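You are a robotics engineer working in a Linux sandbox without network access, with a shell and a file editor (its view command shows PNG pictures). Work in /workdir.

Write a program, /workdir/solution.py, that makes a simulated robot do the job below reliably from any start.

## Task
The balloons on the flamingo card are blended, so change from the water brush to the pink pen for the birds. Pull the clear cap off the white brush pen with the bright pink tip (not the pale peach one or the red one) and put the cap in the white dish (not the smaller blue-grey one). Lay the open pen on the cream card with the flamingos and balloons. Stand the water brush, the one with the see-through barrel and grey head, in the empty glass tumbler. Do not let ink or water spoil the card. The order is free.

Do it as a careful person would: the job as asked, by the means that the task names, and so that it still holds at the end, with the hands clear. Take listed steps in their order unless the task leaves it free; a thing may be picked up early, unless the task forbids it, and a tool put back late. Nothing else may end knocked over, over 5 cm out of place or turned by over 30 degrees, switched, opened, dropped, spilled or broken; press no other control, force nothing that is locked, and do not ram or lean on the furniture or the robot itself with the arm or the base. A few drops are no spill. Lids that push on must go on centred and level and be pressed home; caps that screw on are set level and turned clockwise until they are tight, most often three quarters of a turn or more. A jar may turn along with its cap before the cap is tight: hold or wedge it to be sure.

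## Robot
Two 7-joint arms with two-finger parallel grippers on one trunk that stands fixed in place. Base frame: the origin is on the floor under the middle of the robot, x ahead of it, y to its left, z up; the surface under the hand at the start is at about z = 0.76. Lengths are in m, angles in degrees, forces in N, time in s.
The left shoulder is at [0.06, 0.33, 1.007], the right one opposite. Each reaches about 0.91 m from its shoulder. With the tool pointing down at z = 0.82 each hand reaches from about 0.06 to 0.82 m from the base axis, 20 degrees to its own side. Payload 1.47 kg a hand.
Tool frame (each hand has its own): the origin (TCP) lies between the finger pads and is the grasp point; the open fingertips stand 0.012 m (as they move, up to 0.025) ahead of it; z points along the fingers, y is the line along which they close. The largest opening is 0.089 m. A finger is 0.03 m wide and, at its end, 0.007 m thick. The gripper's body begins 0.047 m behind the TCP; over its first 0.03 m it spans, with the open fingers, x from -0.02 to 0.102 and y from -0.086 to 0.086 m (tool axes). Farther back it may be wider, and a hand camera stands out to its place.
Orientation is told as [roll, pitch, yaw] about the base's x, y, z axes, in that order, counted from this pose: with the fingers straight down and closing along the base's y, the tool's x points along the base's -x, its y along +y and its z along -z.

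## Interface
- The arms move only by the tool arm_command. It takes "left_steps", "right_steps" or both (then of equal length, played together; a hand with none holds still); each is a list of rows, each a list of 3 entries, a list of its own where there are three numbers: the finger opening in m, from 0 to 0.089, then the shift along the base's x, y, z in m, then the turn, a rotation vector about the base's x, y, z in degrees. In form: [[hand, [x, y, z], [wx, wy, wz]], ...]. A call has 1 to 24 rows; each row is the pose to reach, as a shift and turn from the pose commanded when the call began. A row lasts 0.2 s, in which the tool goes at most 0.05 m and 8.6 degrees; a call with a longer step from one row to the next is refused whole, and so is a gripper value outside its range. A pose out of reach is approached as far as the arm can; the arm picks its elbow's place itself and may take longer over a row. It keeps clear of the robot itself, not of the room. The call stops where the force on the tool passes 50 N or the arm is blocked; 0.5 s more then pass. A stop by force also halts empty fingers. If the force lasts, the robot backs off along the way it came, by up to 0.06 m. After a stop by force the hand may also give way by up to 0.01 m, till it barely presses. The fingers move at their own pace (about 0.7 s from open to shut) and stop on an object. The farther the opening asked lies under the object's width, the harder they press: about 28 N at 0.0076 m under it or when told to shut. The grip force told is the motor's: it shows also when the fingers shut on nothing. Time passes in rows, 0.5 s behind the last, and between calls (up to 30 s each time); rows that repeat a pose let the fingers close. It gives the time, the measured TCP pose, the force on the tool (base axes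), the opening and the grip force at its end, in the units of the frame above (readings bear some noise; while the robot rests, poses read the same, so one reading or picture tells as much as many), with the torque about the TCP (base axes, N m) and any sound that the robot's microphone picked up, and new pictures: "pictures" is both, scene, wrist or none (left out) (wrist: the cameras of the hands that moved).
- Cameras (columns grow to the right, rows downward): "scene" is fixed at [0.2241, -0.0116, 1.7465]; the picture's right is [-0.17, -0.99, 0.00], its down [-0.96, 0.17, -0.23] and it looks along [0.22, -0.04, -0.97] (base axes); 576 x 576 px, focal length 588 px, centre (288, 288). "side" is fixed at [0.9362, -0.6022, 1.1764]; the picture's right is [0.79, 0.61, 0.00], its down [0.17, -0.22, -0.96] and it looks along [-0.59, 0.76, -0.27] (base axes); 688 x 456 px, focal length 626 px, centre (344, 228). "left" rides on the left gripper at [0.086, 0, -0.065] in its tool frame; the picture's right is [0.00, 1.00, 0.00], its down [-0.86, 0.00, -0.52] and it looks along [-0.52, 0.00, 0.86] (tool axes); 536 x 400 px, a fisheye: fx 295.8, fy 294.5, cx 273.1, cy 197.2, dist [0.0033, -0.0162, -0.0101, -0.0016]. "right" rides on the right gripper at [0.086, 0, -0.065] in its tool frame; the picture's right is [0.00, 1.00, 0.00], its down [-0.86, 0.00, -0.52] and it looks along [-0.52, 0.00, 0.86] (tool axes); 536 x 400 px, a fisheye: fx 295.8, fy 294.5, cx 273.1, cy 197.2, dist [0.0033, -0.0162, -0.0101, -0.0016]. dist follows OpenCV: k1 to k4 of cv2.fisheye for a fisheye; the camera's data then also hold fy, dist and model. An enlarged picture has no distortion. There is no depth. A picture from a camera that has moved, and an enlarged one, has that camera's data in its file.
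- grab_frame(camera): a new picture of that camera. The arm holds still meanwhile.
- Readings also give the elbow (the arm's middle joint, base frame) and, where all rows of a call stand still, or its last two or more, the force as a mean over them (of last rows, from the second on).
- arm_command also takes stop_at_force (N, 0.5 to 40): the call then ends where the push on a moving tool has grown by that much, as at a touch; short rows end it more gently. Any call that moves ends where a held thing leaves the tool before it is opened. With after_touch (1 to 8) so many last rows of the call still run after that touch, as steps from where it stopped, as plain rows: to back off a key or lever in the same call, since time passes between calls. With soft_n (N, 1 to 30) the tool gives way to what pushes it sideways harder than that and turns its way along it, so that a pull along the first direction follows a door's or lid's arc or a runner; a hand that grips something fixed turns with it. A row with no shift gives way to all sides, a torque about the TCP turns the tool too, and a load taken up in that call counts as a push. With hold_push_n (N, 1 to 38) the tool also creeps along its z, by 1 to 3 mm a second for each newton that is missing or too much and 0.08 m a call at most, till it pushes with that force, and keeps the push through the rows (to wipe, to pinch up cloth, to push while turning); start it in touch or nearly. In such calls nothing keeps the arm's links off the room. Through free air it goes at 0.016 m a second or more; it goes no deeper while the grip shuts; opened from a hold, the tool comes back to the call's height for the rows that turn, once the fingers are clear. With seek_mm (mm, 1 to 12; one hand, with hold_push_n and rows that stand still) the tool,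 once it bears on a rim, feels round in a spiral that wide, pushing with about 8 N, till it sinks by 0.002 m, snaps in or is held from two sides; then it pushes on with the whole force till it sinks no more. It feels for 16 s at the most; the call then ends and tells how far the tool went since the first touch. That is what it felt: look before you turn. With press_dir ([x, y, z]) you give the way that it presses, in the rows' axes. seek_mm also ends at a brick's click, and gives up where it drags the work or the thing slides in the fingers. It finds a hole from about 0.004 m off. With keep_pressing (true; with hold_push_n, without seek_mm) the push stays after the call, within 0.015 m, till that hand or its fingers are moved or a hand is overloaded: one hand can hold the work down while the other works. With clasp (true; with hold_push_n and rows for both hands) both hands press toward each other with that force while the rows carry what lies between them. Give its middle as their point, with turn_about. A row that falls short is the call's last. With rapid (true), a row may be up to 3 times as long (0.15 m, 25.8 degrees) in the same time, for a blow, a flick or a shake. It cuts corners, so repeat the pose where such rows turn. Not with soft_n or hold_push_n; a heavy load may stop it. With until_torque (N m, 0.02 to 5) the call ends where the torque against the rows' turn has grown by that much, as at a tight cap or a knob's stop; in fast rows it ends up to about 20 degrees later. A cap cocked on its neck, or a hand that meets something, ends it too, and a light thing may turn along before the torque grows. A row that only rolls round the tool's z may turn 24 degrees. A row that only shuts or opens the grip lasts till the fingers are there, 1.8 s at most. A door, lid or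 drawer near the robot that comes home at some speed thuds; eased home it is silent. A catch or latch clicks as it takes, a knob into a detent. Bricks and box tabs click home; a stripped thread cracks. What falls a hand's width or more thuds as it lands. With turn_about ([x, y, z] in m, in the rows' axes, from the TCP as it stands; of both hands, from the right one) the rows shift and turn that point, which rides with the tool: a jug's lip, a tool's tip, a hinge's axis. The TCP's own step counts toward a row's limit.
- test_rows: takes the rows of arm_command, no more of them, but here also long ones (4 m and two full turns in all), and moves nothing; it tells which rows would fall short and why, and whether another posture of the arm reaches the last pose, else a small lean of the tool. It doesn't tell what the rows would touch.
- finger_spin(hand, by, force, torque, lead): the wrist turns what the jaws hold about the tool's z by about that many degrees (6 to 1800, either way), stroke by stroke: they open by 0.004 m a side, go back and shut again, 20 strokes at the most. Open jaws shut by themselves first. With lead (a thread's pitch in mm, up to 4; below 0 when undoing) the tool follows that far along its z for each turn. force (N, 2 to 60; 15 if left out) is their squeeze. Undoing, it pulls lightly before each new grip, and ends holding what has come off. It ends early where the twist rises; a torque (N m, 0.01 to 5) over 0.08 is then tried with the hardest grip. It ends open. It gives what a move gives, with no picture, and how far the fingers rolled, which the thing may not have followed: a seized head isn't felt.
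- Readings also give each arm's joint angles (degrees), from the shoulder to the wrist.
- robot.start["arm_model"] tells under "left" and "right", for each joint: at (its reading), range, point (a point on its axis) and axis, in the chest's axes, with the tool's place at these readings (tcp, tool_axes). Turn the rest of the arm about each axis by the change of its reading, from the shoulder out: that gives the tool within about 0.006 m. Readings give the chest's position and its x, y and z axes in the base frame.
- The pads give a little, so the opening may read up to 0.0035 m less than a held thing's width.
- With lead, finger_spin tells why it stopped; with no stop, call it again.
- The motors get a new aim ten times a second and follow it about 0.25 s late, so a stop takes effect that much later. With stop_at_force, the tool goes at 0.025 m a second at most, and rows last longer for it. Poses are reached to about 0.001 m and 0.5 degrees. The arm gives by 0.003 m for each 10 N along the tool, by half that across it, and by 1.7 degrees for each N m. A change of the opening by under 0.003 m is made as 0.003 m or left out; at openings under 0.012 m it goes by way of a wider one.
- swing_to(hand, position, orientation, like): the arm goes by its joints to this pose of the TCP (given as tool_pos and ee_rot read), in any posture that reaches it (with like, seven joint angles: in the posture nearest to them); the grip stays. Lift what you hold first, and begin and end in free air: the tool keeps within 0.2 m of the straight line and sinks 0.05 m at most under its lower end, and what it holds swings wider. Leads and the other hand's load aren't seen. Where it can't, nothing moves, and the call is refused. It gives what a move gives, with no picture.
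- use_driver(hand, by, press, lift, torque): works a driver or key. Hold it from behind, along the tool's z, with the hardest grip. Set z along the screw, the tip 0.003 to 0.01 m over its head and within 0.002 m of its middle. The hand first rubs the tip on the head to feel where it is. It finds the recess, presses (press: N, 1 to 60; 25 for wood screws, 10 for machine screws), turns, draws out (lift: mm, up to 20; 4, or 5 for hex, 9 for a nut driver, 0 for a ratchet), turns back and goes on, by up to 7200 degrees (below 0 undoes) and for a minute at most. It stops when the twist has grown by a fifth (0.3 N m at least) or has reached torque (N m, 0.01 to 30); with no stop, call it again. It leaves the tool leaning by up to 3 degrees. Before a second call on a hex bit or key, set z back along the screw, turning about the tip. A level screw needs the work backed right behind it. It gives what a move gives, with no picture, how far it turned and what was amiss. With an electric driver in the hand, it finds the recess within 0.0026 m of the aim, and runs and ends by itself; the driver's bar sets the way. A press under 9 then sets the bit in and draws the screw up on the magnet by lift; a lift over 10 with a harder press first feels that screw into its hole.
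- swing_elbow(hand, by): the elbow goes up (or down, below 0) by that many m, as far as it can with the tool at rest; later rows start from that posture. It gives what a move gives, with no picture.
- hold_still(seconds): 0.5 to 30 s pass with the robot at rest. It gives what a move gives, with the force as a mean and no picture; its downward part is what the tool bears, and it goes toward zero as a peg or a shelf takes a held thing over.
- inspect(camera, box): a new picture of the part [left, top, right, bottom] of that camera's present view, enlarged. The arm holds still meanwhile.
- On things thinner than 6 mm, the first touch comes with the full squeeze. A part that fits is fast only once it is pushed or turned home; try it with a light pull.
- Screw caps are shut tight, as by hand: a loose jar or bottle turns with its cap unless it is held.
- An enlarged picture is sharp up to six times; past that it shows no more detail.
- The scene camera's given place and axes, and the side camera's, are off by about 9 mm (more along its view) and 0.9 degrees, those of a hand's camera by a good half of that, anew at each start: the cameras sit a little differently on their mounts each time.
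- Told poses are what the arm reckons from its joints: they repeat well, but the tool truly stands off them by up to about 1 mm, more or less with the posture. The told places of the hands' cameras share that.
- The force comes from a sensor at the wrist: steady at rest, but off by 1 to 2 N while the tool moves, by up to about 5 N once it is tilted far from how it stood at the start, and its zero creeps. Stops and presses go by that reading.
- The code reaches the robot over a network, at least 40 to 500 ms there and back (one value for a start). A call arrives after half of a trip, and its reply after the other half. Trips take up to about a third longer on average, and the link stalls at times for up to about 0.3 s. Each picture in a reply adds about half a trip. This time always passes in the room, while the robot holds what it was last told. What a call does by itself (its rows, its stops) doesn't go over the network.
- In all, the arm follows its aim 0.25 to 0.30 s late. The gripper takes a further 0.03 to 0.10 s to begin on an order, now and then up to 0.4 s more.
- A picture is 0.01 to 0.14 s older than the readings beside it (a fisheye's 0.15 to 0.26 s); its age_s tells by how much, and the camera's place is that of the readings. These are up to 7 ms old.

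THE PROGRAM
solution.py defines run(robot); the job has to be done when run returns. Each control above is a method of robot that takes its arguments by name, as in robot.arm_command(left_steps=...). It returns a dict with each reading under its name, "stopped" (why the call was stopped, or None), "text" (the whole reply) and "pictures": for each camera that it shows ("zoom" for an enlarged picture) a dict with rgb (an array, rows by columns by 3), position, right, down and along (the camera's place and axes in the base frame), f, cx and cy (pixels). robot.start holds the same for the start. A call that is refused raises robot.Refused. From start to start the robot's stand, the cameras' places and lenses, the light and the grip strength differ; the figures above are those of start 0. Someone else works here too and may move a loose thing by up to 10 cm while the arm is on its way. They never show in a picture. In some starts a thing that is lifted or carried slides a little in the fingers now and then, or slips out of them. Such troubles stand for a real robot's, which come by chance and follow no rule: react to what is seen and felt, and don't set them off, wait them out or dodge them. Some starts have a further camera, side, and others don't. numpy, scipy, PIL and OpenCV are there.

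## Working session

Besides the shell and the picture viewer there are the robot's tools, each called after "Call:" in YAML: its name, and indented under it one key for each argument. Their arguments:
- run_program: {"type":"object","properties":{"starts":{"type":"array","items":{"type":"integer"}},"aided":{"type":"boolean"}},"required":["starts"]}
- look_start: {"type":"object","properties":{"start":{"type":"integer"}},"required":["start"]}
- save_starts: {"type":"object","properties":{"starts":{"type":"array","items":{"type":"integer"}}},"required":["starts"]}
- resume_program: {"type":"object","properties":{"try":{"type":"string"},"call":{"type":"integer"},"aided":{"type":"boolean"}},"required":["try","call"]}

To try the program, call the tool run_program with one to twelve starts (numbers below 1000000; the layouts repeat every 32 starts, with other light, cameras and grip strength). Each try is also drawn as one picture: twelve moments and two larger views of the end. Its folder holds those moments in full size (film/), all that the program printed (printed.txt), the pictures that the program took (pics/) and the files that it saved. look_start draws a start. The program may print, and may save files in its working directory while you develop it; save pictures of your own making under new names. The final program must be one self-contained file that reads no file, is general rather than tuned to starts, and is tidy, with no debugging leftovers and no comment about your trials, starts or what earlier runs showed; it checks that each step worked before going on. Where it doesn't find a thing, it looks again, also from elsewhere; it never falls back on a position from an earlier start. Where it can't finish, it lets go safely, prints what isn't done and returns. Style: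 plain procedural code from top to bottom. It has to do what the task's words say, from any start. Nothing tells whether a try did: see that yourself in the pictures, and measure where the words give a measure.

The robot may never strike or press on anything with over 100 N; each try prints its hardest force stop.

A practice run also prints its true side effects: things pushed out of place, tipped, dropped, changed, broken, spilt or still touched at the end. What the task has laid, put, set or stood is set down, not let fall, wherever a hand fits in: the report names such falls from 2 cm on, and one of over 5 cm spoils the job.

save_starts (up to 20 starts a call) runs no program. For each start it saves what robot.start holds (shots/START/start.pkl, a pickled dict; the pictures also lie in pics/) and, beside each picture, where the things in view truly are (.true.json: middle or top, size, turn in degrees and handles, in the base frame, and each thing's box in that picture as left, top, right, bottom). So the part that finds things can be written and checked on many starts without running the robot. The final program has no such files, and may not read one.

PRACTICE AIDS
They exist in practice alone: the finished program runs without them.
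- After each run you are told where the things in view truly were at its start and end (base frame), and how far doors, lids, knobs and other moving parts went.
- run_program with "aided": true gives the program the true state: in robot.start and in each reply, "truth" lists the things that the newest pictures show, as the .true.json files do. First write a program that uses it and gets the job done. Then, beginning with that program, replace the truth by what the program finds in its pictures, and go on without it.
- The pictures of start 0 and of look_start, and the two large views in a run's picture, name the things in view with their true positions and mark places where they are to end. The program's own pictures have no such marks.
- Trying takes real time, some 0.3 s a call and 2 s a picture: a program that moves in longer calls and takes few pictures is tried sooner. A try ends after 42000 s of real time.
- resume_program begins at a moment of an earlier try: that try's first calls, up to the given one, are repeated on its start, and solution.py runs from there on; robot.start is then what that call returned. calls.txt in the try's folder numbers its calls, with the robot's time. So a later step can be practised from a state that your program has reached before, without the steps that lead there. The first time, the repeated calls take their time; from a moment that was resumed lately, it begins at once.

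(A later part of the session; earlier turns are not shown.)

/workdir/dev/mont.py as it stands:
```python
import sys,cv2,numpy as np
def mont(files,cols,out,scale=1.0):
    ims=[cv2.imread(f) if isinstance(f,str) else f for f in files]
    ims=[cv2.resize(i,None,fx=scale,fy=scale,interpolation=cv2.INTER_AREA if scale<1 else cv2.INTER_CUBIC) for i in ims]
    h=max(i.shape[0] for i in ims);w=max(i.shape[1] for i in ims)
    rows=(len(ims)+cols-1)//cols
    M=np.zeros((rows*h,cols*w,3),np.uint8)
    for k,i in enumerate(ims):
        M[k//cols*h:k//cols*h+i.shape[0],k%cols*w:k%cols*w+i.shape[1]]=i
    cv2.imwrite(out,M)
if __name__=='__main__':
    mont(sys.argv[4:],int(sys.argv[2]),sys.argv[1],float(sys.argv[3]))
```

View /workdir/view/a.png

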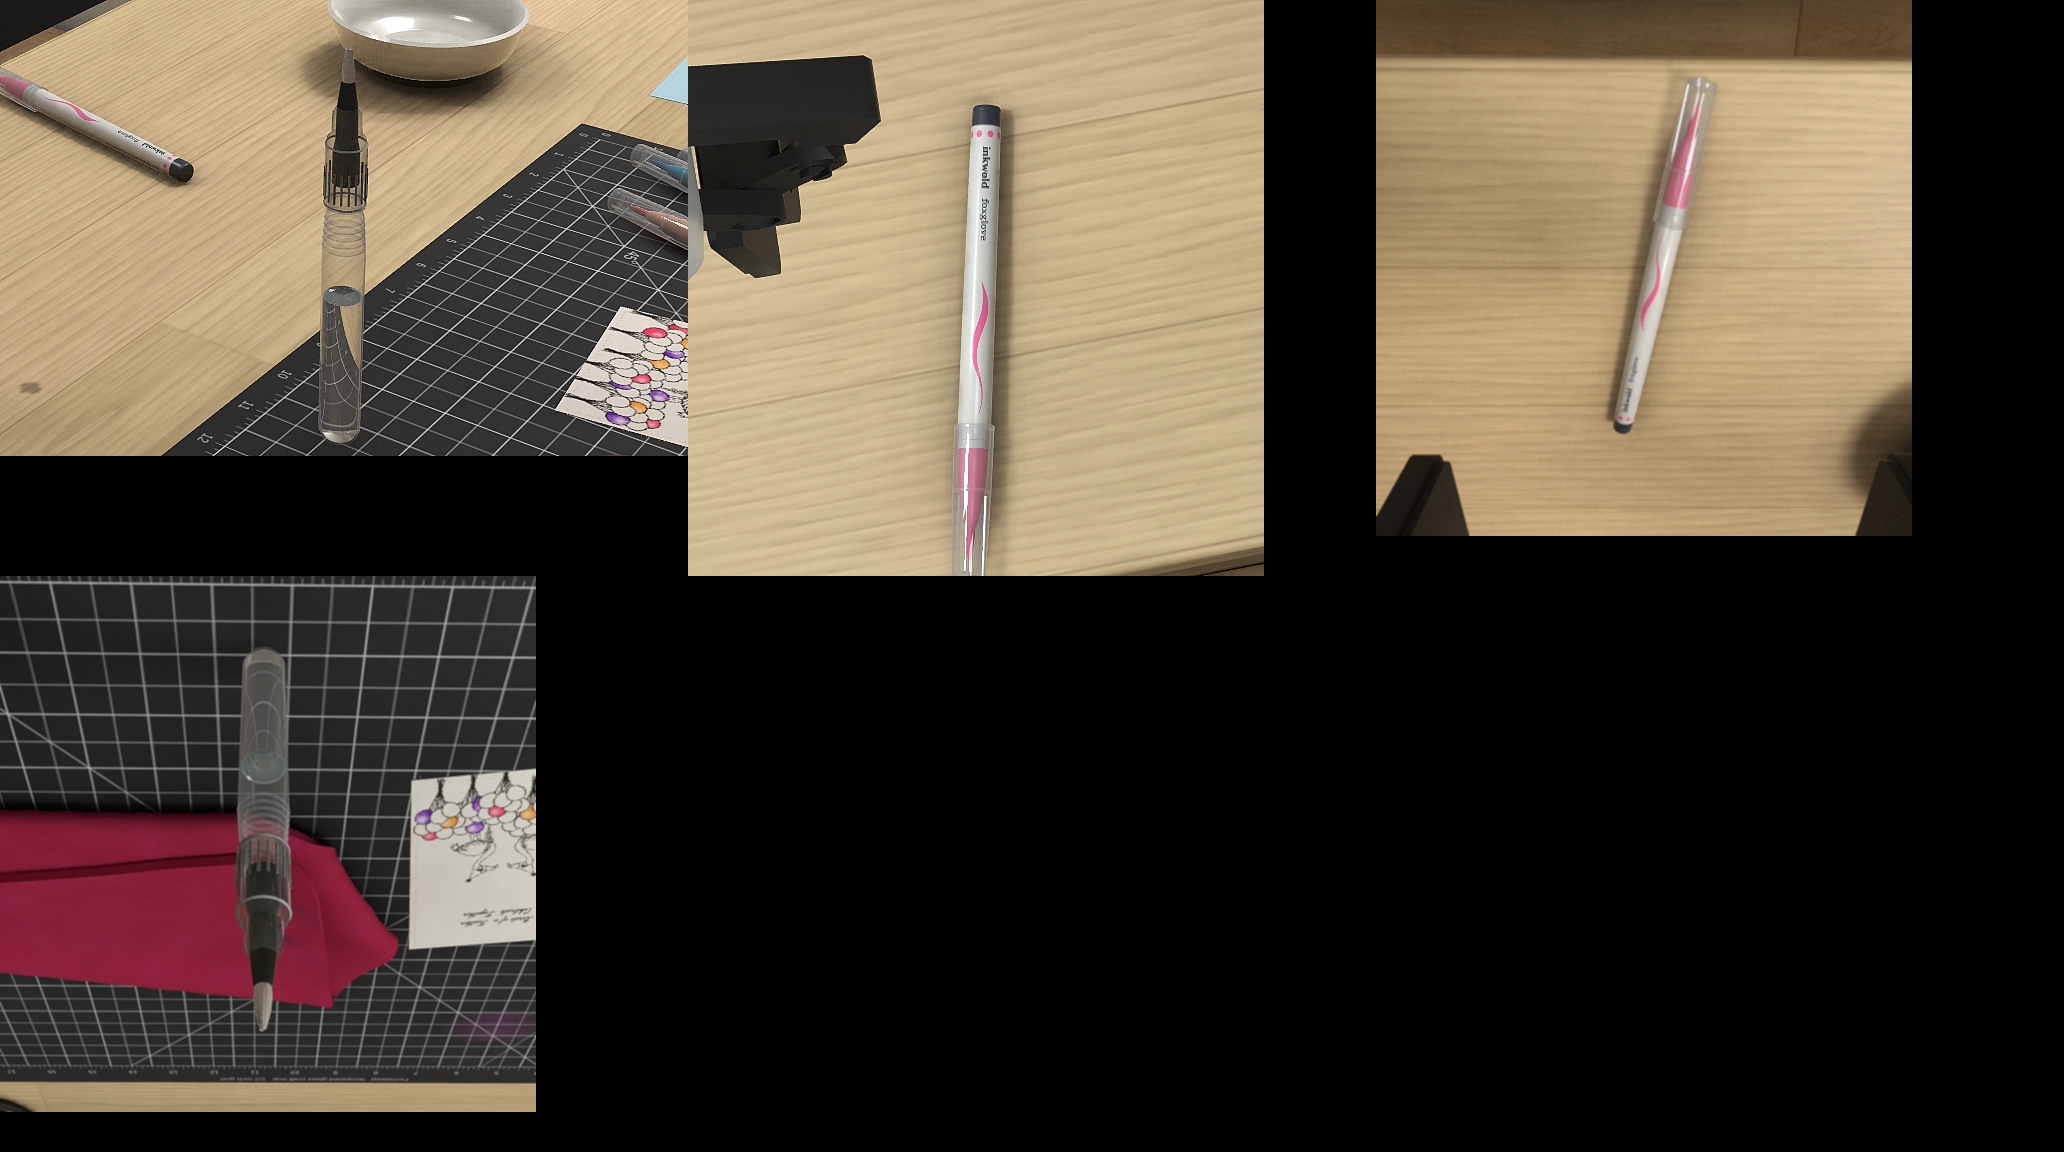

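```bash
cd /workdir; P=runs/003_start0/pics; python3 dev/mont.py view/a.png 3 1 $P/003_left.png $P/006_left.png $P/006_right.png $P/011_left.png $P/007_side.png $P/011_scene.png; grep "allow a turn" runs/003_start0/printed.txt | cut -c1-200 | head -4
```

```text
left joints allow a turn about the tool's z of: [70.0, -320.0]
right joints allow a turn about the tool's z of: [360.0, -30.0]
['stopped', 'text', 't', 'left_tool_pos', 'left_ee_rot', 'left_contact_force', 'left_moment', 'left_opening', 'left_finger_force', 'left_joint angles', 'left_elbow', 'right_tool_pos', 'right_ee_rot', 
left joints allow a turn about the tool's z of: [50.0, -340.0]
```

View /workdir/view/a.png

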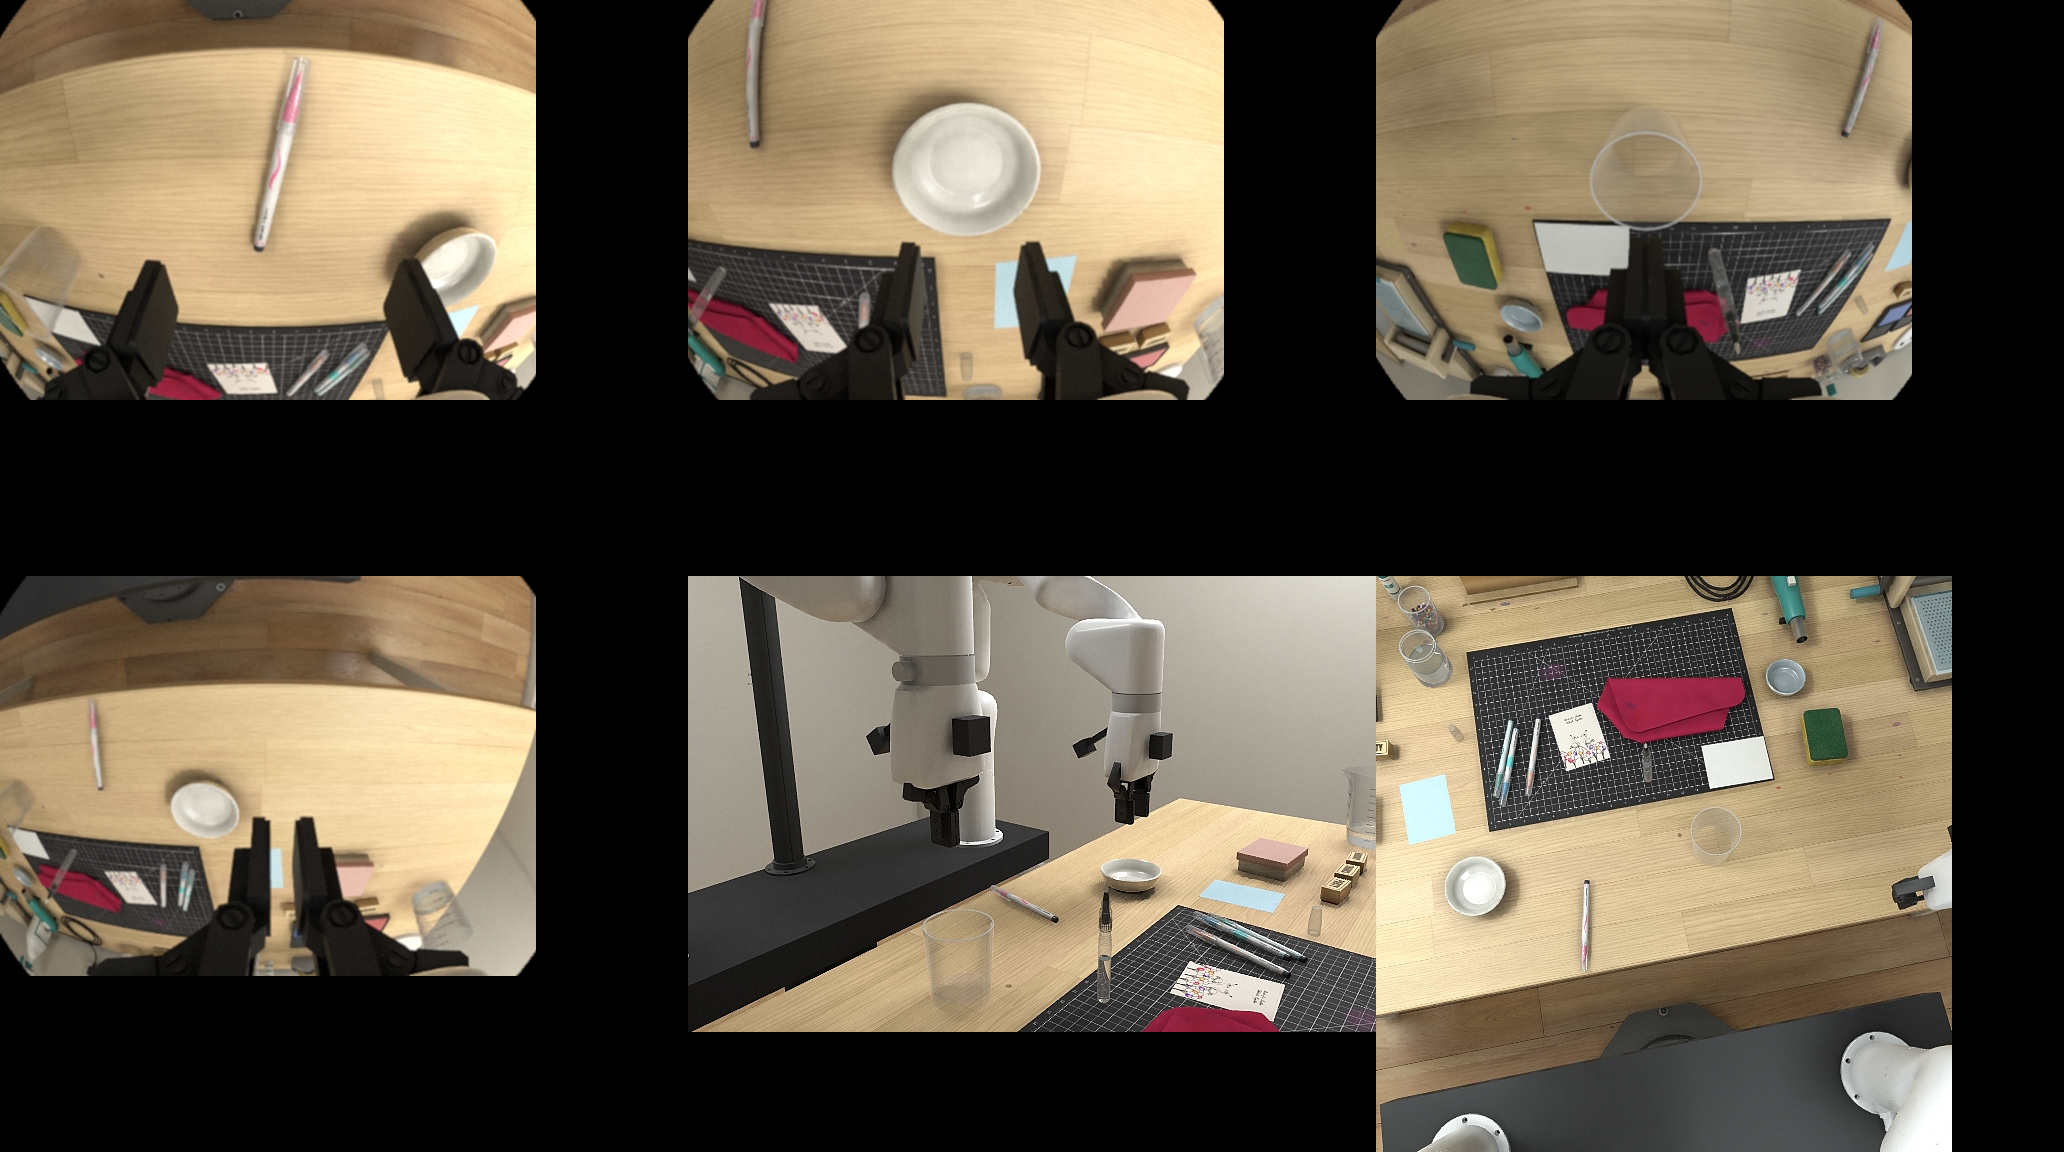

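```bash
cd /workdir; cat > dev/base2.py <<'E'
import numpy as np, cv2, pickle
from scipy.spatial.transform import Rotation as Rot
DOWN = np.diag([-1.0, 1.0, -1.0])
UP = np.array([0,0,1.0])
SH={'left':np.array([0.06,0.33,1.007]),'right':np.array([0.06,-0.33,1.007])}
S = {'jaw':{'left':0.089,'right':0.089}}
def wrap(a): return (a+180)%360-180
def level(h): return np.array([np.cos(np.radians(h)),np.sin(np.radians(h)),0])
def bearing(v): return np.degrees(np.arctan2(v[1],v[0]))
def axes(h,t=0,r=0):
    return Rot.from_euler('ZXY',[h,r,-t],degrees=True).as_matrix()@np.diag([1.,-1,-1])
def angles(R):
    h,r,t=Rot.from_matrix(R@np.diag([1.,-1,-1])).as_euler('ZXY',degrees=True); return np.array([h,-t,r])
def pose(h):
    r=S['r']; return np.array(r[h+'_tool_pos']), Rot.from_euler('xyz',r[h+'_ee_rot'],degrees=True).as_matrix()@DOWN
def path(h,p,R,n):
    p0,R0=pose(h); a0,a1=angles(R0),angles(R)
    b0,b1=bearing(p0-SH[h]),bearing(p-SH[h])
    q=S['r'][h+'_joint angles'][6]*(1 if h=='left' else -1)
    a0[0]=b0+q+wrap(a0[0]-b0-q); a1[0]=b1+wrap(a1[0]-b1)
    if abs(wrap(a1[0]-a0[0]))<12: a1[0]=a0[0]+wrap(a1[0]-a0[0])
    if n is None: return np.linalg.norm(p-p0),np.linalg.norm(a1-a0)
    return [(p0+(p-p0)*k/n,axes(*(a0+(a1-a0)*k/n))) for k in range(n+1)]
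def move(robot, goals, speed=0.035, turn=7.5, **kw):
    goals={h:(np.array(p,float) if p is not None else pose(h)[0],R if R is not None else pose(h)[1]) for h,(p,R) in goals.items()}
    n=1
    for h,(p,R) in goals.items():
        d,a=path(h,p,R,None); n=max(n,int(np.ceil(d/speed)),int(np.ceil(a/turn)))
    P={h:path(h,p,R,n) for h,(p,R) in goals.items()}
    for i in range(0,n,22):
        a={h+'_steps':[[S['jaw'][h],(p-w[i][0]).tolist(),Rot.from_matrix(R@w[i][1].T).as_rotvec(degrees=True).tolist()] for p,R in w[i+1:i+23]] for h,w in P.items()}
        S['r']=robot.arm_command(**a,**kw)
        if S['r']['stopped']: print('STOP',S['r']['stopped']); break
    extra=[l for l in S['r']['text'].split('\n') if not l.startswith(('left_','right_','chest','t:')) and 'allow a turn' not in l]
    if extra: print('   EXTRA',extra)
    for h,(p,R) in goals.items():
        print('  t',S['r']['t'],h,'err',np.round((pose(h)[0]-p)*1000,1),np.round(angles(pose(h)[1]),1),'F',S['r'][h+'_contact_force'],'o',S['r'][h+'_opening'],S['r'][h+'_finger_force'],np.round(S['r'][h+'_joint angles']))
    return S['r']
def jaws(robot,h,o,**kw):
    S['jaw'][h]=o
    S['r']=robot.arm_command(**{h+'_steps':[[o,[0,0,0],[0,0,0]]]*2},**kw)
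    print('  jaws',h,o,S['r'][h+'_opening'],S['r'][h+'_finger_force'],S['r'][h+'_contact_force'],S['r']['stopped'])
def proj(c,P):
    d=np.atleast_2d(P)-c['position']
    x,y,z=d@c['right'],d@c['down'],d@c['along']
    if c.get('model')=='fisheye':
        r=np.hypot(x,y)+1e-12;t=np.arctan2(r,z);k=c['dist']
        td=t*(1+k[0]*t**2+k[1]*t**4+k[2]*t**6+k[3]*t**8)
        return np.stack([c['cx']+c['f']*td*x/r,c['cy']+c['fy']*td*y/r],-1)
    return np.stack([c['cx']+c['f']*x/z,c['cy']+c.get('fy',c['f'])*y/z],-1)
T={}
NAMES={'foxglove brush pen':'pen','water brush':'brush','brush head':'head','tumbler':'glass','bead dish':'dish','flamingo card':'card'}
def truth(tag='',show=()):
    tr=S['r']['truth']
    for t in tr:
        if t['name'] in NAMES:
            k=NAMES[t['name']]
            if k in T and k not in show and k!='head' and np.linalg.norm(T[k]-t['centre'])>0.004: print('MOVED',tag,k,T[k],t['centre'],t.get('yaw'))
            T[k]=np.array(t['centre']); T[k+'_']=t
    caps=[t for t in tr if t['name']=='pen cap']
    if caps:
        ref=T.get('cap',T['pen'])
        t=min(caps,key=lambda t:t['size'][0]*100+np.linalg.norm(ref-t['centre']))
        T['cap']=np.array(t['centre']);T['cap_']=t
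    print(tag,[(k,T[k+'_']['centre'],T[k+'_'].get('tilt'),T[k+'_'].get('yaw')) for k in show])
E
cat dev/base2.py > solution.py; cat >> solution.py <<'E'
def run(robot):
    S['r']=robot.start; truth()
    S['jaw']={'left':0.04,'right':0.05}
    # brush
    for k in range(2):
        b=T['brush'].copy(); R=axes(bearing(b-SH['right'])-160,-20)
        move(robot,{'right':([b[0],b[1],0.96],R)},pictures='both'); truth('over brush')
    b=T['brush'].copy(); g=np.array([b[0],b[1],0.868])
    move(robot,{'right':(g-R@[0,0,0.012],R)},speed=0.02,pictures='both'); truth('at brush',['brush','head'])
    jaws(robot,'right',0.0,pictures='both'); truth('grip',['brush','head']); robot.grab_frame(camera='side')
    move(robot,{'right':(pose('right')[0]+[0,0,0.105],R)},speed=0.02,pictures='both'); truth('lift',['brush','head'])
    for k in range(2):
        t=T['glass']; R=axes(bearing(t-SH['right'])-160,-20)
        move(robot,{'right':(np.array([t[0],t[1],0.973])-R@[0,0,0.012],R)},speed=0.02,pictures='both'); truth('over glass',['brush','head'])
    move(robot,{'right':(pose('right')[0]-[0,0,0.07],R)},speed=0.02)
    move(robot,{'right':(pose('right')[0]-[0,0,0.04],R)},speed=0.002,stop_at_force=3,pictures='both'); truth('down',['brush','head'])
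    robot.grab_frame(camera='side')
    jaws(robot,'right',0.03,pictures='both'); truth('open',['brush','head'])
    move(robot,{'right':(pose('right')[0]+[0,0,0.09],R)},speed=0.02,pictures='both'); truth('off',['brush','head'])
    # pen
    for k in range(2):
        a=T['cap']-T['pen']; h=bearing(a); a=level(h)
        g=T['pen']-0.015*a; R=axes(h,30)
        move(robot,{'left':([g[0],g[1],0.85],R),'right':([0.3,-0.25,1.0],axes(20,30))},pictures='both'); truth('over pen')
    move(robot,{'left':([g[0],g[1],0.80],R)},speed=0.02)
    S['jaw']['left']=0.03
    move(robot,{'left':([g[0],g[1],0.78],R)},speed=0.002,stop_at_force=3)
    print('touch',pose('left')[0])
    move(robot,{'left':(pose('left')[0]+[0,0,0.001],R)},speed=0.002)
    jaws(robot,'left',0.0,pictures='both'); truth('grip',['pen','cap'])
    move(robot,{'left':(pose('left')[0]+[0,0,0.04],R)},speed=0.01,pictures='both'); truth('lift',['pen','cap'])
    W=np.array([T['dish'][0]-0.02,T['dish'][1]-0.17,0.83]); H=-150
    move(robot,{'left':(W,axes(H,30,30))},speed=0.02,pictures='both'); truth('work',['pen','cap'])
    a=T['cap']-T['pen']; a/=np.linalg.norm(a); print(a,level(H)); a=level(H)
    R=axes(H+180,30,30); c=T['cap']; off=np.array([-0.006,0,0.016])
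    S['jaw']['right']=0.035
    back=axes(H+180,0,30)[:,2]
    move(robot,{'right':(c-R@off-0.06*back+0.03*a,R)},pictures='both')
    move(robot,{'right':(c-R@off,R)},speed=0.01,pictures='both'); truth('at cap',['pen','cap']); robot.grab_frame(camera='side')
    jaws(robot,'right',0.0,pictures='both'); truth('grip cap',['pen','cap'])
    for k in range(6):
        S['r']=robot.arm_command(right_steps=[[0,(a*0.002).tolist(),[0,0,0]]]); print(S['r']['right_contact_force'],S['r']['left_contact_force'],S['r']['stopped']); truth('pull',['pen','cap'])
    move(robot,{'right':(pose('right')[0]+0.05*a,R)},speed=0.005,pictures='both'); truth('pulled',['pen','cap']); robot.grab_frame(camera='side')
    move(robot,{'right':(pose('right')[0]+[0,-0.08,0],axes(H+180,30)),'left':(W,axes(H,30))},speed=0.02,pictures='both'); truth('apart',['pen','cap'])
    move(robot,{'left':(W,axes(0,30))},pictures='both'); truth('turned',['pen','cap'])
    for k in range(2):
        cc=np.array(T['card_']['own_corners']); h=bearing(cc[3]-cc[0]); R=axes(h,30); g=T['card']-0.015*level(h)
        move(robot,{'left':([g[0],g[1],0.83],R)},speed=0.02,pictures='both'); truth('over card',['pen','cap'])
    move(robot,{'left':([g[0],g[1],0.785],R)},speed=0.002,stop_at_force=3,pictures='both'); truth('down',['pen','card']); robot.grab_frame(camera='side')
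    jaws(robot,'left',0.016,pictures='both'); truth('open',['pen','card'])
    move(robot,{'left':([g[0],g[1],0.85],R)},speed=0.01,pictures='both'); truth('off',['pen','card'])
    move(robot,{'left':([0.55,0.25,1.0],R)})
    move(robot,{'left':([0.35,0.55,1.0],axes(40,30))})
    for k in range(2):
        d=T['dish']; R=axes(bearing(d-SH['right']),30)
        move(robot,{'right':([d[0],d[1],0.84],R)},speed=0.02,pictures='both'); truth('over dish',['pen','cap'])
    move(robot,{'right':([d[0],d[1],0.785],R)},speed=0.002,stop_at_force=3,pictures='both'); truth('down',['cap']); print(pose('right')[0]); robot.grab_frame(camera='side')
    jaws(robot,'right',0.02,pictures='both'); truth('open',['cap'])
    move(robot,{'right':([d[0],d[1],0.88],R)},speed=0.02,pictures='both'); truth('off',['pen','cap'])
    move(robot,{'right':([0.3,-0.2,1.0],axes(20,30))},pictures='both'); truth('end',['pen','cap','brush'])
E
```

```text
(no output)
```

Call:
run_program:
  starts: [0]
  aided: true

```text
start 0: the program ran to its end; ended at 112 s after 60 calls; force stops 0; side effects: none; picture: runs/004_start0/film.png
truly, at the start (base frame, m): foxglove brush pen middle [0.384, 0.094, 0.765], turned -90.0 degrees; flamingo card middle [0.719, 0.052, 0.765], its own corners [[0.657, 0.085, 0.765], [0.668, 0.003, 0.765], [0.78, 0.019, 0.765], [0.769, 0.1, 0.765]], 100% lying open; water brush middle [0.615, -0.055, 0.813], turned -90.0 degrees; tumbler middle [0.475, -0.14, 0.806], turned -90.0 degrees; pen cap middle [0.33, 0.105, 0.766], turned -90.0 degrees; brush head middle [0.615, -0.055, 0.881], turned -90.0 degrees; bead dish middle [0.475, 0.26, 0.776], turned -90.0 degrees; pen cap middle [0.636, 0.196, 0.771], turned -105.0 degrees; pen cap middle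 [0.646, 0.15, 0.771], turned -103.0 degrees
truly, at the end (base frame, m): foxglove brush pen middle [0.383, 0.089, 0.766], turned -100.0 degrees; flamingo card middle [0.719, 0.052, 0.765], its own corners [[0.657, 0.085, 0.765], [0.668, 0.003, 0.765], [0.78, 0.019, 0.765], [0.769, 0.1, 0.765]], 100% lying open; water brush middle [0.476, -0.139, 0.82], turned -92.0 degrees; tumbler middle [0.475, -0.14, 0.806], turned -90.0 degrees; brush head middle [0.476, -0.139, 0.888], turned -92.0 degrees; gift box lid middle [0.635, 0.48, 0.788], turned -94.0 degrees; gift box middle [0.635, 0.48, 0.776], turned -94.0 degrees; pen cap middle [0.329, 0.099, 0.766], turned -100.0 degrees; bead dish middle [0.475, 0.26, 0.776], turned -90.0 degrees; blank white card middle [0.617, -0.216, 0.765], its own corners [[0.575, -0.272, 0.765], [0.657, -0.273, 0.765], [0.659, -0.16, 0.765], [0.577, -0.159, 0.765]], 100% lying open; blue card middle [0.635, 0.335, 0.76], its own corners [[0.576, 0.372, 0.76], [0.581, 0.29, 0.76], [0.694, 0.298, 0.76], [0.689, 0.38, 0.76]], 100% lying open; sponge middle [0.63, -0.375, 0.776]
ed as far as the arm can: row 1 (row 1: the arm would meet the other arm; short by 0.01 m and 3.0 degrees)']
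  t 91.6 left err [-248.6   39.6  -20.3] [-67.2  30.1  -0.3] F [0.1, -0.2, 0.4] o 0.0159 0.1 [  13.   21.   -1.  122. -124.  -31.   77.]
off [('pen', [0.383, 0.089, 0.766], 89, -100.0), ('card', [0.719, 0.052, 0.765], None, None)]
  t 94.6 left err [-0.7 -0.7  0.8] [ 8.  30.1  0.3] F [-0.1, -0.6, 0.5] o 0.0159 0.0 [  76.   26.  -82.  102. -152.  -46.  176.]
  t 97.5 left err [ 0.2  0.4 -0.3] [39.7 30.  -0.4] F [-0.1, -0.9, 0.3] o 0.0159 0.0 [  85.   27. -141.  132. -144.  -45.  145.]
   EXTRA ['right hand out of reach, approached as far as the arm can: row 9 (row 9: joint 1 at its end (1 is at the shoulder); short by 0.014 m and 1.0 degrees)']
  t 100.0 right err [ 37.3 -58.6 -11. ] [47.  30.  -0.2] F [-0.2, 0.5, -0.3] o 0.0 20.0 [ 175.  -90.  -89.   94. -111.   70.   46.]
over dish [('pen', [0.383, 0.089, 0.766], 89, -100.0), ('cap', [0.653, 0.204, 0.771], 89, 72.0)]
   EXTRA ['right hand out of reach, approached as far as the arm can: row 1 (row 1: joint 1 at its end (1 is at the shoulder); short by 0.018 m and 2.0 degrees)']
  t 101.2 right err [ 37.5 -59.  -10.9] [46.9 30.  -0.3] F [0.1, -0.1, -0.3] o 0.0 20.4 [ 175.  -91.  -88.   94. -112.   70.   46.]
over dish [('pen', [0.383, 0.089, 0.766], 89, -100.0), ('cap', [0.653, 0.204, 0.771], 89, 72.0)]
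   EXTRA ['right hand out of reach, approached as far as the arm can: row 4 (row 4: joint 1 at its end (1 is at the shoulder); short by 0.004 m and 0.0 degrees)']
  t 104.8 right err [ 33.3 -55.4  40. ] [47.9 30.5  0. ] F [-0.2, -0.2, -0.5] o 0.0 20.1 [ 176.  -92.  -88.   95. -113.   70.   45.]
down [('cap', [0.653, 0.204, 0.771], 89, 72.0)]
[0.5083 0.2046 0.825 ]
  jaws right 0.02 0.02 0.0 [-0.2, -0.2, -0.4] None
open [('cap', [0.653, 0.204, 0.771], 89, 72.0)]
   EXTRA ['right hand out of reach, approached as far as the arm can: row 1 (row 1: joint 1 at its end (1 is at the shoulder); short by 0.016 m and 1.0 degrees)']
  t 107.8 right err [ 32.1 -55.  -54.2] [47.9 30.5  0. ] F [0.2, -0.1, -0.5] o 0.02 0.1 [ 175.  -92.  -88.   95. -113.   70.   46.]
off [('pen', [0.383, 0.089, 0.766], 89, -100.0), ('cap', [0.653, 0.204, 0.771], 89, 72.0)]
  t 111.5 right err [ 0.6 -0.8 -1. ] [20.3 30.2  0.3] F [0.0, -0.5, -0.5] o 0.02 0.0 [ 105. -100.  -33.  163.  -65.  103.   65.]
end [('pen', [0.383, 0.089, 0.766], 89, -100.0), ('cap', [0.329, 0.099, 0.766], 89, -100.0), ('brush', [0.476, -0.139, 0.82], 0, -92.0)]
```

```bash
cd /workdir; head -62 runs/004_start0/printed.txt | cut -c1-190
```

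```text
 []
  t 10.1 right err [ 0.4 -0.5  0.2] [-133.7  -20.2    0. ] F [0.4, -0.6, -0.3] o 0.05 0.0 [ 62.  22. -43. 102.  32.  46. 138.]
over brush []
  t 11.3 right err [-0.1 -0.2  0.2] [-1.336e+02 -2.020e+01  1.000e-01] F [0.5, -0.3, -0.5] o 0.05 0.0 [ 62.  22. -43. 102.  32.  46. 138.]
over brush []
  t 13.2 right err [-0.1  0.3 -0.9] [-133.6  -19.5    0. ] F [0.4, 0.1, -0.1] o 0.05 0.2 [ 60.  28. -39. 107.  41.  38. 131.]
at brush [('brush', [0.615, -0.055, 0.813], 0, -90.0), ('head', [0.615, -0.055, 0.881], 0, -90.0)]
  jaws right 0.0 0.0144 28.0 [0.4, -0.2, -0.2] None
grip [('brush', [0.615, -0.055, 0.813], 0, -90.0), ('head', [0.615, -0.055, 0.881], 0, -90.0)]
  t 17.4 right err [-0.2  0.2  0.6] [-133.5  -20.    -0.2] F [0.6, -0.1, -0.4] o 0.0144 27.7 [ 63.  20. -45. 101.  30.  50. 140.]
lift [('brush', [0.615, -0.054, 0.918], 1, -90.0), ('head', [0.615, -0.055, 0.987], 1, -90.0)]
  t 20.2 right err [-0.2 -0.3  0.2] [-135.2  -20.2    0. ] F [0.5, 0.1, -0.9] o 0.0144 27.4 [ 66. -22. -42. 137. -11.  41. 166.]
over glass [('brush', [0.475, -0.14, 0.919], 1, -92.0), ('head', [0.475, -0.141, 0.987], 1, -92.0)]
  t 21.3 right err [ 0.4 -0.1 -0.9] [-135.7  -19.8    0.3] F [0.5, -0.1, -0.7] o 0.0144 27.8 [ 66. -22. -41. 137. -12.  41. 167.]
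over glass [('brush', [0.475, -0.14, 0.918], 0, -93.0), ('head', [0.475, -0.141, 0.986], 0, -93.0)]
  t 23.1 right err [-0.2  0.1  0.6] [-1.357e+02 -2.000e+01 -1.000e-01] F [0.7, -0.1, -0.3] o 0.0144 27.6 [ 70. -14. -48. 144.  -6.  28. 162.]
STOP stopped in row 17 (right hand): the force on the tool changed by as much as was asked; the commanded pose now lies on the row's line, as far along as the tool got
   EXTRA ["stopped in row 17 (right hand): the force on the tool changed by as much as was asked; the commanded pose now lies on the row's line, as far along as the tool got"]
  t 27.3 right err [ 0.5  0.2 11.7] [-1.352e+02 -2.000e+01 -1.000e-01] F [0.3, -0.1, 0.4] o 0.0144 27.3 [ 74. -10. -52. 145.   1.  22. 156.]
down [('brush', [0.476, -0.14, 0.82], 1, -92.0), ('head', [0.476, -0.14, 0.888], 1, -92.0)]
  jaws right 0.03 0.0304 0.0 [0.3, -0.3, -0.3] None
open [('brush', [0.476, -0.139, 0.82], 0, -92.0), ('head', [0.476, -0.139, 0.888], 0, -92.0)]
  t 31.1 right err [-0.5 -0.3  0.2] [-1.352e+02 -2.000e+01 -1.000e-01] F [0.6, 0.0, -0.2] o 0.0304 0.1 [ 66. -21. -42. 138. -11.  40. 166.]
off [('brush', [0.476, -0.139, 0.82], 0, -92.0), ('head', [0.476, -0.139, 0.888], 0, -92.0)]
  t 38.8 left err [-0.6 -0.4  0. ] [22.2 30.1  0.1] F [0.0, -0.4, -0.1] o 0.0396 0.1 [-17. -17.  66. 152. -28.  28.  95.]
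  t 38.8 right err [-0.2 -0.2 -0.6] [20.  30.1  0.4] F [0.7, -0.6, 0.1] o 0.0304 0.1 [ 71. -96. -30. 168. -51.  85.  42.]
over pen []
  t 40.1 left err [ 0.8  0.8 -0.1] [22.2 30.   0.1] F [0.3, 0.0, 0.1] o 0.0396 0.0 [-17. -17.  66. 152. -28.  28.  95.]
  t 40.1 right err [0.1 0.3 0.7] [20.  29.8 -0.1] F [0.7, -0.5, -0.3] o 0.0304 0.1 [ 71. -96. -29. 167. -51.  85.  43.]
over pen []
  t 41.9 left err [-0.2 -1.   0.1] [22.3 29.8 -0.2] F [-0.2, -0.4, 0.2] o 0.0396 0.2 [-50. -14.  98. 151. -42.  22. 110.]
STOP stopped in row 3 (left hand): the force on the tool changed by as much as was asked; the commanded pose now lies on the row's line, as far along as the tool got
   EXTRA ["stopped in row 3 (left hand): the force on the tool changed by as much as was asked; the commanded pose now lies on the row's line, as far along as the tool got"]
  t 43.1 left err [-0.2 -0.9 18.7] [22.3 29.8 -0.1] F [-0.1, 0.1, 1.1] o 0.0296 0.1 [-51. -14.  99. 151. -42.  21. 110.]
touch [0.3699 0.0874 0.7987]
  t 44.0 left err [-0.7  0.2 -0.3] [22.3 29.8 -0.2] F [0.1, -0.2, 0.2] o 0.0296 0.0 [-50. -14.  98. 152. -42.  22. 110.]
  jaws left 0.0 0.0 22.5 [0.6, -0.1, 2.5] None
grip [('pen', [0.383, 0.087, 0.766], 89, -100.0), ('cap', [0.653, 0.204, 0.771], 89, 72.0)]
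  t 47.5 left err [ 0.3  0.2 -0.2] [22.2 30.2 -0.3] F [0.1, -0.3, 0.1] o 0.0 23.1 [-19. -14.  68. 152. -35.  28. 101.]
lift [('pen', [0.383, 0.089, 0.766], 89, -100.0), ('cap', [0.653, 0.204, 0.771], 89, 72.0)]
  t 54.2 left err [-0.5  0.2 -0.7] [-150.1   29.8   30.1] F [-0.1, 0.0, 0.3] o 0.0 22.2 [ -14.   47.   31.   94. -156.  -53.   16.]
work [('pen', [0.383, 0.089, 0.766], 89, -100.0), ('cap', [0.653, 0.204, 0.771], 89, 72.0)]
[0.91989048 0.3918052  0.01703501] [-0.8660254 -0.5        0.       ]
  t 58.5 right err [-0.   0.2  0. ] [30.2 30.1 30.1] F [0.1, 0.7, -0.5] o 0.0352 0.1 [ 170.  -85. -102.   78.  -77.   38.   42.]
   EXTRA ['right hand out of reach, approached as far as the arm can: row 5 (row 5: joint 1 at its end (1 is at the shoulder); short by 0.006 m and 0.0 degrees)']
  t 60.5 right err [ -4.  -16.3  20.1] [30.2 30.2 30.1] F [0.2, 0.4, -0.2] o 0.0352 0.0 [175. -98. -89.  69. -92.  46.  40.]
at cap [('pen', [0.383, 0.089, 0.766], 89, -100.0), ('cap', [0.653, 0.204, 0.771], 89, 72.0)]
  jaws right 0.0 0.0 20.3 [0.2, 0.4, -0.3] None
grip cap [('pen', [0.383, 0.089, 0.766], 89, -100.0), ('cap', [0.653, 0.204, 0.771], 89, 72.0)]
[0.1, 0.3, -0.5] [0.1, -0.1, 0.5] None
pull [('pen', [0.383, 0.089, 0.766], 89, -100.0), ('cap', [0.653, 0.204, 0.771], 89, 72.0)]
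[0.2, 0.4, -0.3] [0.1, 0.0, 0.6] None
pull [('pen', [0.383, 0.089, 0.766], 89, -100.0), ('cap', [0.653, 0.204, 0.771], 89, 72.0)]
[0.3, 0.4, -0.4] [-0.2, 0.1, 0.6] None
pull [('pen', [0.383, 0.089, 0.766], 89, -100.0), ('cap', [0.653, 0.204, 0.771], 89, 72.0)]
[0.4, 0.1, -0.5] [-0.1, 0.1, 0.5] None
pull [('pen', [0.383, 0.089, 0.766], 89, -100.0), ('cap', [0.653, 0.204, 0.771], 89, 72.0)]
[0.5, 0.5, -0.1] [-0.3, 0.1, 0.5] None
pull [('pen', [0.383, 0.089, 0.766], 89, -100.0), ('cap', [0.653, 0.204, 0.771], 89, 72.0)]
[0.0, 0.2, -0.5] [-0.3, 0.0, 0.6] None
pull [('pen', [0.383, 0.089, 0.766], 89, -100.0), ('cap', [0.653, 0.204, 0.771], 89, 72.0)]
  t 71.0 right err [ 0.5 -0.3  0.4] [30.2 30.2 30.1] F [0.0, 0.2, -0.5] o 0.0 20.3 [163. -96. -94.  89. -98.  45.  52.]
```

```bash
cd /workdir; python3 - <<'E'
for f in ['dev/base2.py','solution.py']:
    s=open(f).read()
    s=s.replace("t['size'][0]*100+np.linalg.norm","np.linalg.norm")
    s=s.replace("import numpy as np, cv2, pickle\n","import numpy as np, cv2, pickle\nnp.set_printoptions(suppress=True,linewidth=200)\n")
    s=s.replace("print('STOP',S['r']['stopped']); break","break").replace("print('   EXTRA',extra)","print('   EXTRA',str(extra).replace('hand out of reach, approached as far as the arm can','')[:130])")
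    s=s.replace("SH['right'])-160,-20","SH['right'])+150,-20")
    s=s.replace("([0.3,-0.25,1.0],axes(20,30))","([0.42,-0.3,1.02],axes(20,0))").replace("([0.3,-0.2,1.0],axes(20,30))","([0.40,0.0,1.02],axes(40,0))")
    s=s.replace("([0.55,0.25,1.0],R)","([0.55,0.25,1.0],axes(0,0))").replace("([0.35,0.55,1.0],axes(40,30))","([0.42,0.55,1.0],axes(40,0))")
    open(f,'w').write(s)
E
```

```text
(no output)
```

Call:
run_program:
  starts: [0]
  aided: true

```text
start 0: the program ran to its end; ended at 109 s after 58 calls; force stops 0; side effects: none; picture: runs/005_start0/film.png
truly, at the start (base frame, m): foxglove brush pen middle [0.384, 0.094, 0.765], turned -90.0 degrees; flamingo card middle [0.719, 0.052, 0.765], its own corners [[0.657, 0.085, 0.765], [0.668, 0.003, 0.765], [0.78, 0.019, 0.765], [0.769, 0.1, 0.765]], 100% lying open; water brush middle [0.615, -0.055, 0.813], turned -90.0 degrees; tumbler middle [0.475, -0.14, 0.806], turned -90.0 degrees; pen cap middle [0.33, 0.105, 0.766], turned -90.0 degrees; brush head middle [0.615, -0.055, 0.881], turned -90.0 degrees; bead dish middle [0.475, 0.26, 0.776], turned -90.0 degrees; pen cap middle [0.636, 0.196, 0.771], turned -105.0 degrees; pen cap middle [0.646, 0.15, 0.771], turned -103.0 degrees
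truly, at the end (base frame, m): foxglove brush pen middle [0.479, 0.089, 0.766], turned -78.0 degrees; flamingo card middle [0.719, 0.052, 0.765], its own corners [[0.657, 0.085, 0.765], [0.668, 0.003, 0.765], [0.78, 0.019, 0.765], [0.769, 0.1, 0.765]], 100% lying open; water brush middle [0.476, -0.14, 0.82], turned -92.0 degrees; tumbler middle [0.475, -0.14, 0.806], turned -90.0 degrees; brush head middle [0.476, -0.14, 0.888], turned -92.0 degrees; pen cap middle [0.424, 0.088, 0.766], turned -79.0 degrees; gift box lid middle [0.635, 0.48, 0.788], turned -94.0 degrees; gift box middle [0.635, 0.48, 0.776], turned -94.0 degrees; bead dish middle [0.476, 0.26, 0.776], turned -90.0 degrees; blue card middle [0.635, 0.335, 0.76], its own corners [[0.576, 0.372, 0.76], [0.581, 0.29, 0.76], [0.694, 0.298, 0.76], [0.689, 0.38, 0.76]], 100% lying open; pen cap middle [0.651, 0.163, 0.771], turned -121.0 degrees; pen cap middle [0.636, 0.196, 0.771], turned -105.0 degrees; blank white card middle [0.617, -0.216, 0.765], its own corners [[0.575, -0.272, 0.765], [0.657, -0.273, 0.765], [0.659, -0.16, 0.765], [0.577, -0.159, 0.765]], 100% lying open; rubber stamp middle [0.755, 0.56, 0.772], turned -86.0 degrees; pen cap middle [0.653, 0.204, 0.771], turned 72.0 degrees; rubber stamp middle [0.755, 0.485, 0.772], turned -91.0 degrees
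.  154.]
over card [('pen', [0.475, 0.089, 0.805], 89, 16.0), ('cap', [0.651, 0.163, 0.771], 90, -121.0)]
   EXTRA ['left : row 2 (row 2: the arm would meet the other arm; short by 0.004 m and 0.0 degrees)']
  t 81.0 left err [-243.6   39.6   45.3] [-0.1 30.3 -0.2] F [0.2, -0.3, 0.2] o 0.01 28.1 [ -78.  -51.   94.  127. -106.  -37.  154.]
down [('pen', [0.475, 0.089, 0.805], 89, 16.0), ('card', [0.719, 0.052, 0.765], None, None)]
  jaws left 0.016 0.0159 0.1 [0.1, -0.3, 0.3] None
open [('pen', [0.479, 0.089, 0.766], 89, -78.0), ('card', [0.719, 0.052, 0.765], None, None)]
   EXTRA ['left : row 1 (row 1: the arm would meet the other arm; short by 0.01 m and 0.0 degrees)']
  t 85.2 left err [-242.6   39.3  -19.7] [-0.  29.8 -0.1] F [-0.1, -0.4, 0.2] o 0.0159 0.2 [ -79.  -52.   94.  127. -107.  -38.  154.]
off [('pen', [0.479, 0.089, 0.766], 89, -78.0), ('card', [0.719, 0.052, 0.765], None, None)]
  t 87.7 left err [-0.7 -0.1 -0.3] [0.  0.1 0.3] F [0.1, -0.4, 0.3] o 0.0159 0.0 [-141.  -54.  105.   62. -129.  -95.  160.]
  t 90.5 left err [ 0.2 -0.6 -0.4] [40.  -0.1 -0.5] F [0.3, -0.3, 0.6] o 0.0159 0.0 [-163.  -44.   95.   90. -136.  -86.  151.]
  t 93.8 right err [-0.1 -0.3 -0.3] [54.8 29.7 -0.3] F [-0.1, -0.4, 0.2] o 0.0 23.3 [ 78.  45. -27.  90.  40.  22. -26.]
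over dish [('pen', [0.479, 0.089, 0.766], 89, -78.0), ('cap', [0.651, 0.163, 0.771], 90, -121.0)]
  t 95.0 right err [0.  0.8 0.1] [54.7 30.   0.5] F [0.2, -0.1, -0.1] o 0.0 22.6 [ 77.  44. -26.  90.  40.  22. -26.]
over dish [('pen', [0.479, 0.089, 0.766], 89, -78.0), ('cap', [0.651, 0.163, 0.771], 90, -121.0)]
   EXTRA ["stopped in row 4 (right hand): the force on the tool changed by as much as was asked; the commanded pose now lies on the row's l
  t 102.0 right err [ 0.4  0.2 10.5] [54.8 30.1  0. ] F [0.1, -0.3, 0.5] o 0.0 22.6 [ 75.  49. -23.  90.  44.  18. -30.]
down [('cap', [0.651, 0.163, 0.771], 90, -121.0)]
[0.4754 0.2602 0.7955]
  jaws right 0.02 0.0196 0.1 [-0.5, 0.7, 1.6] None
open [('cap', [0.651, 0.163, 0.771], 90, -121.0)]
  t 105.8 right err [-0.2 -0.4 -2.3] [55.3 29.9 -0.1] F [0.1, 0.2, -0.8] o 0.02 0.0 [ 79.  41. -29.  90.  37.  26. -24.]
off [('pen', [0.479, 0.089, 0.766], 89, -78.0), ('cap', [0.651, 0.163, 0.771], 90, -121.0)]
  t 108.7 right err [ 1.  -0.1  1.1] [39.9  0.3  0. ] F [0.1, -0.2, 0.1] o 0.02 0.0 [ 96.  -2. -51. 109.  -1.  72.   5.]
end [('pen', [0.479, 0.089, 0.766], 89, -78.0), ('cap', [0.651, 0.163, 0.771], 90, -121.0), ('brush', [0.476, -0.14, 0.82], 0, -92.0)]
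```

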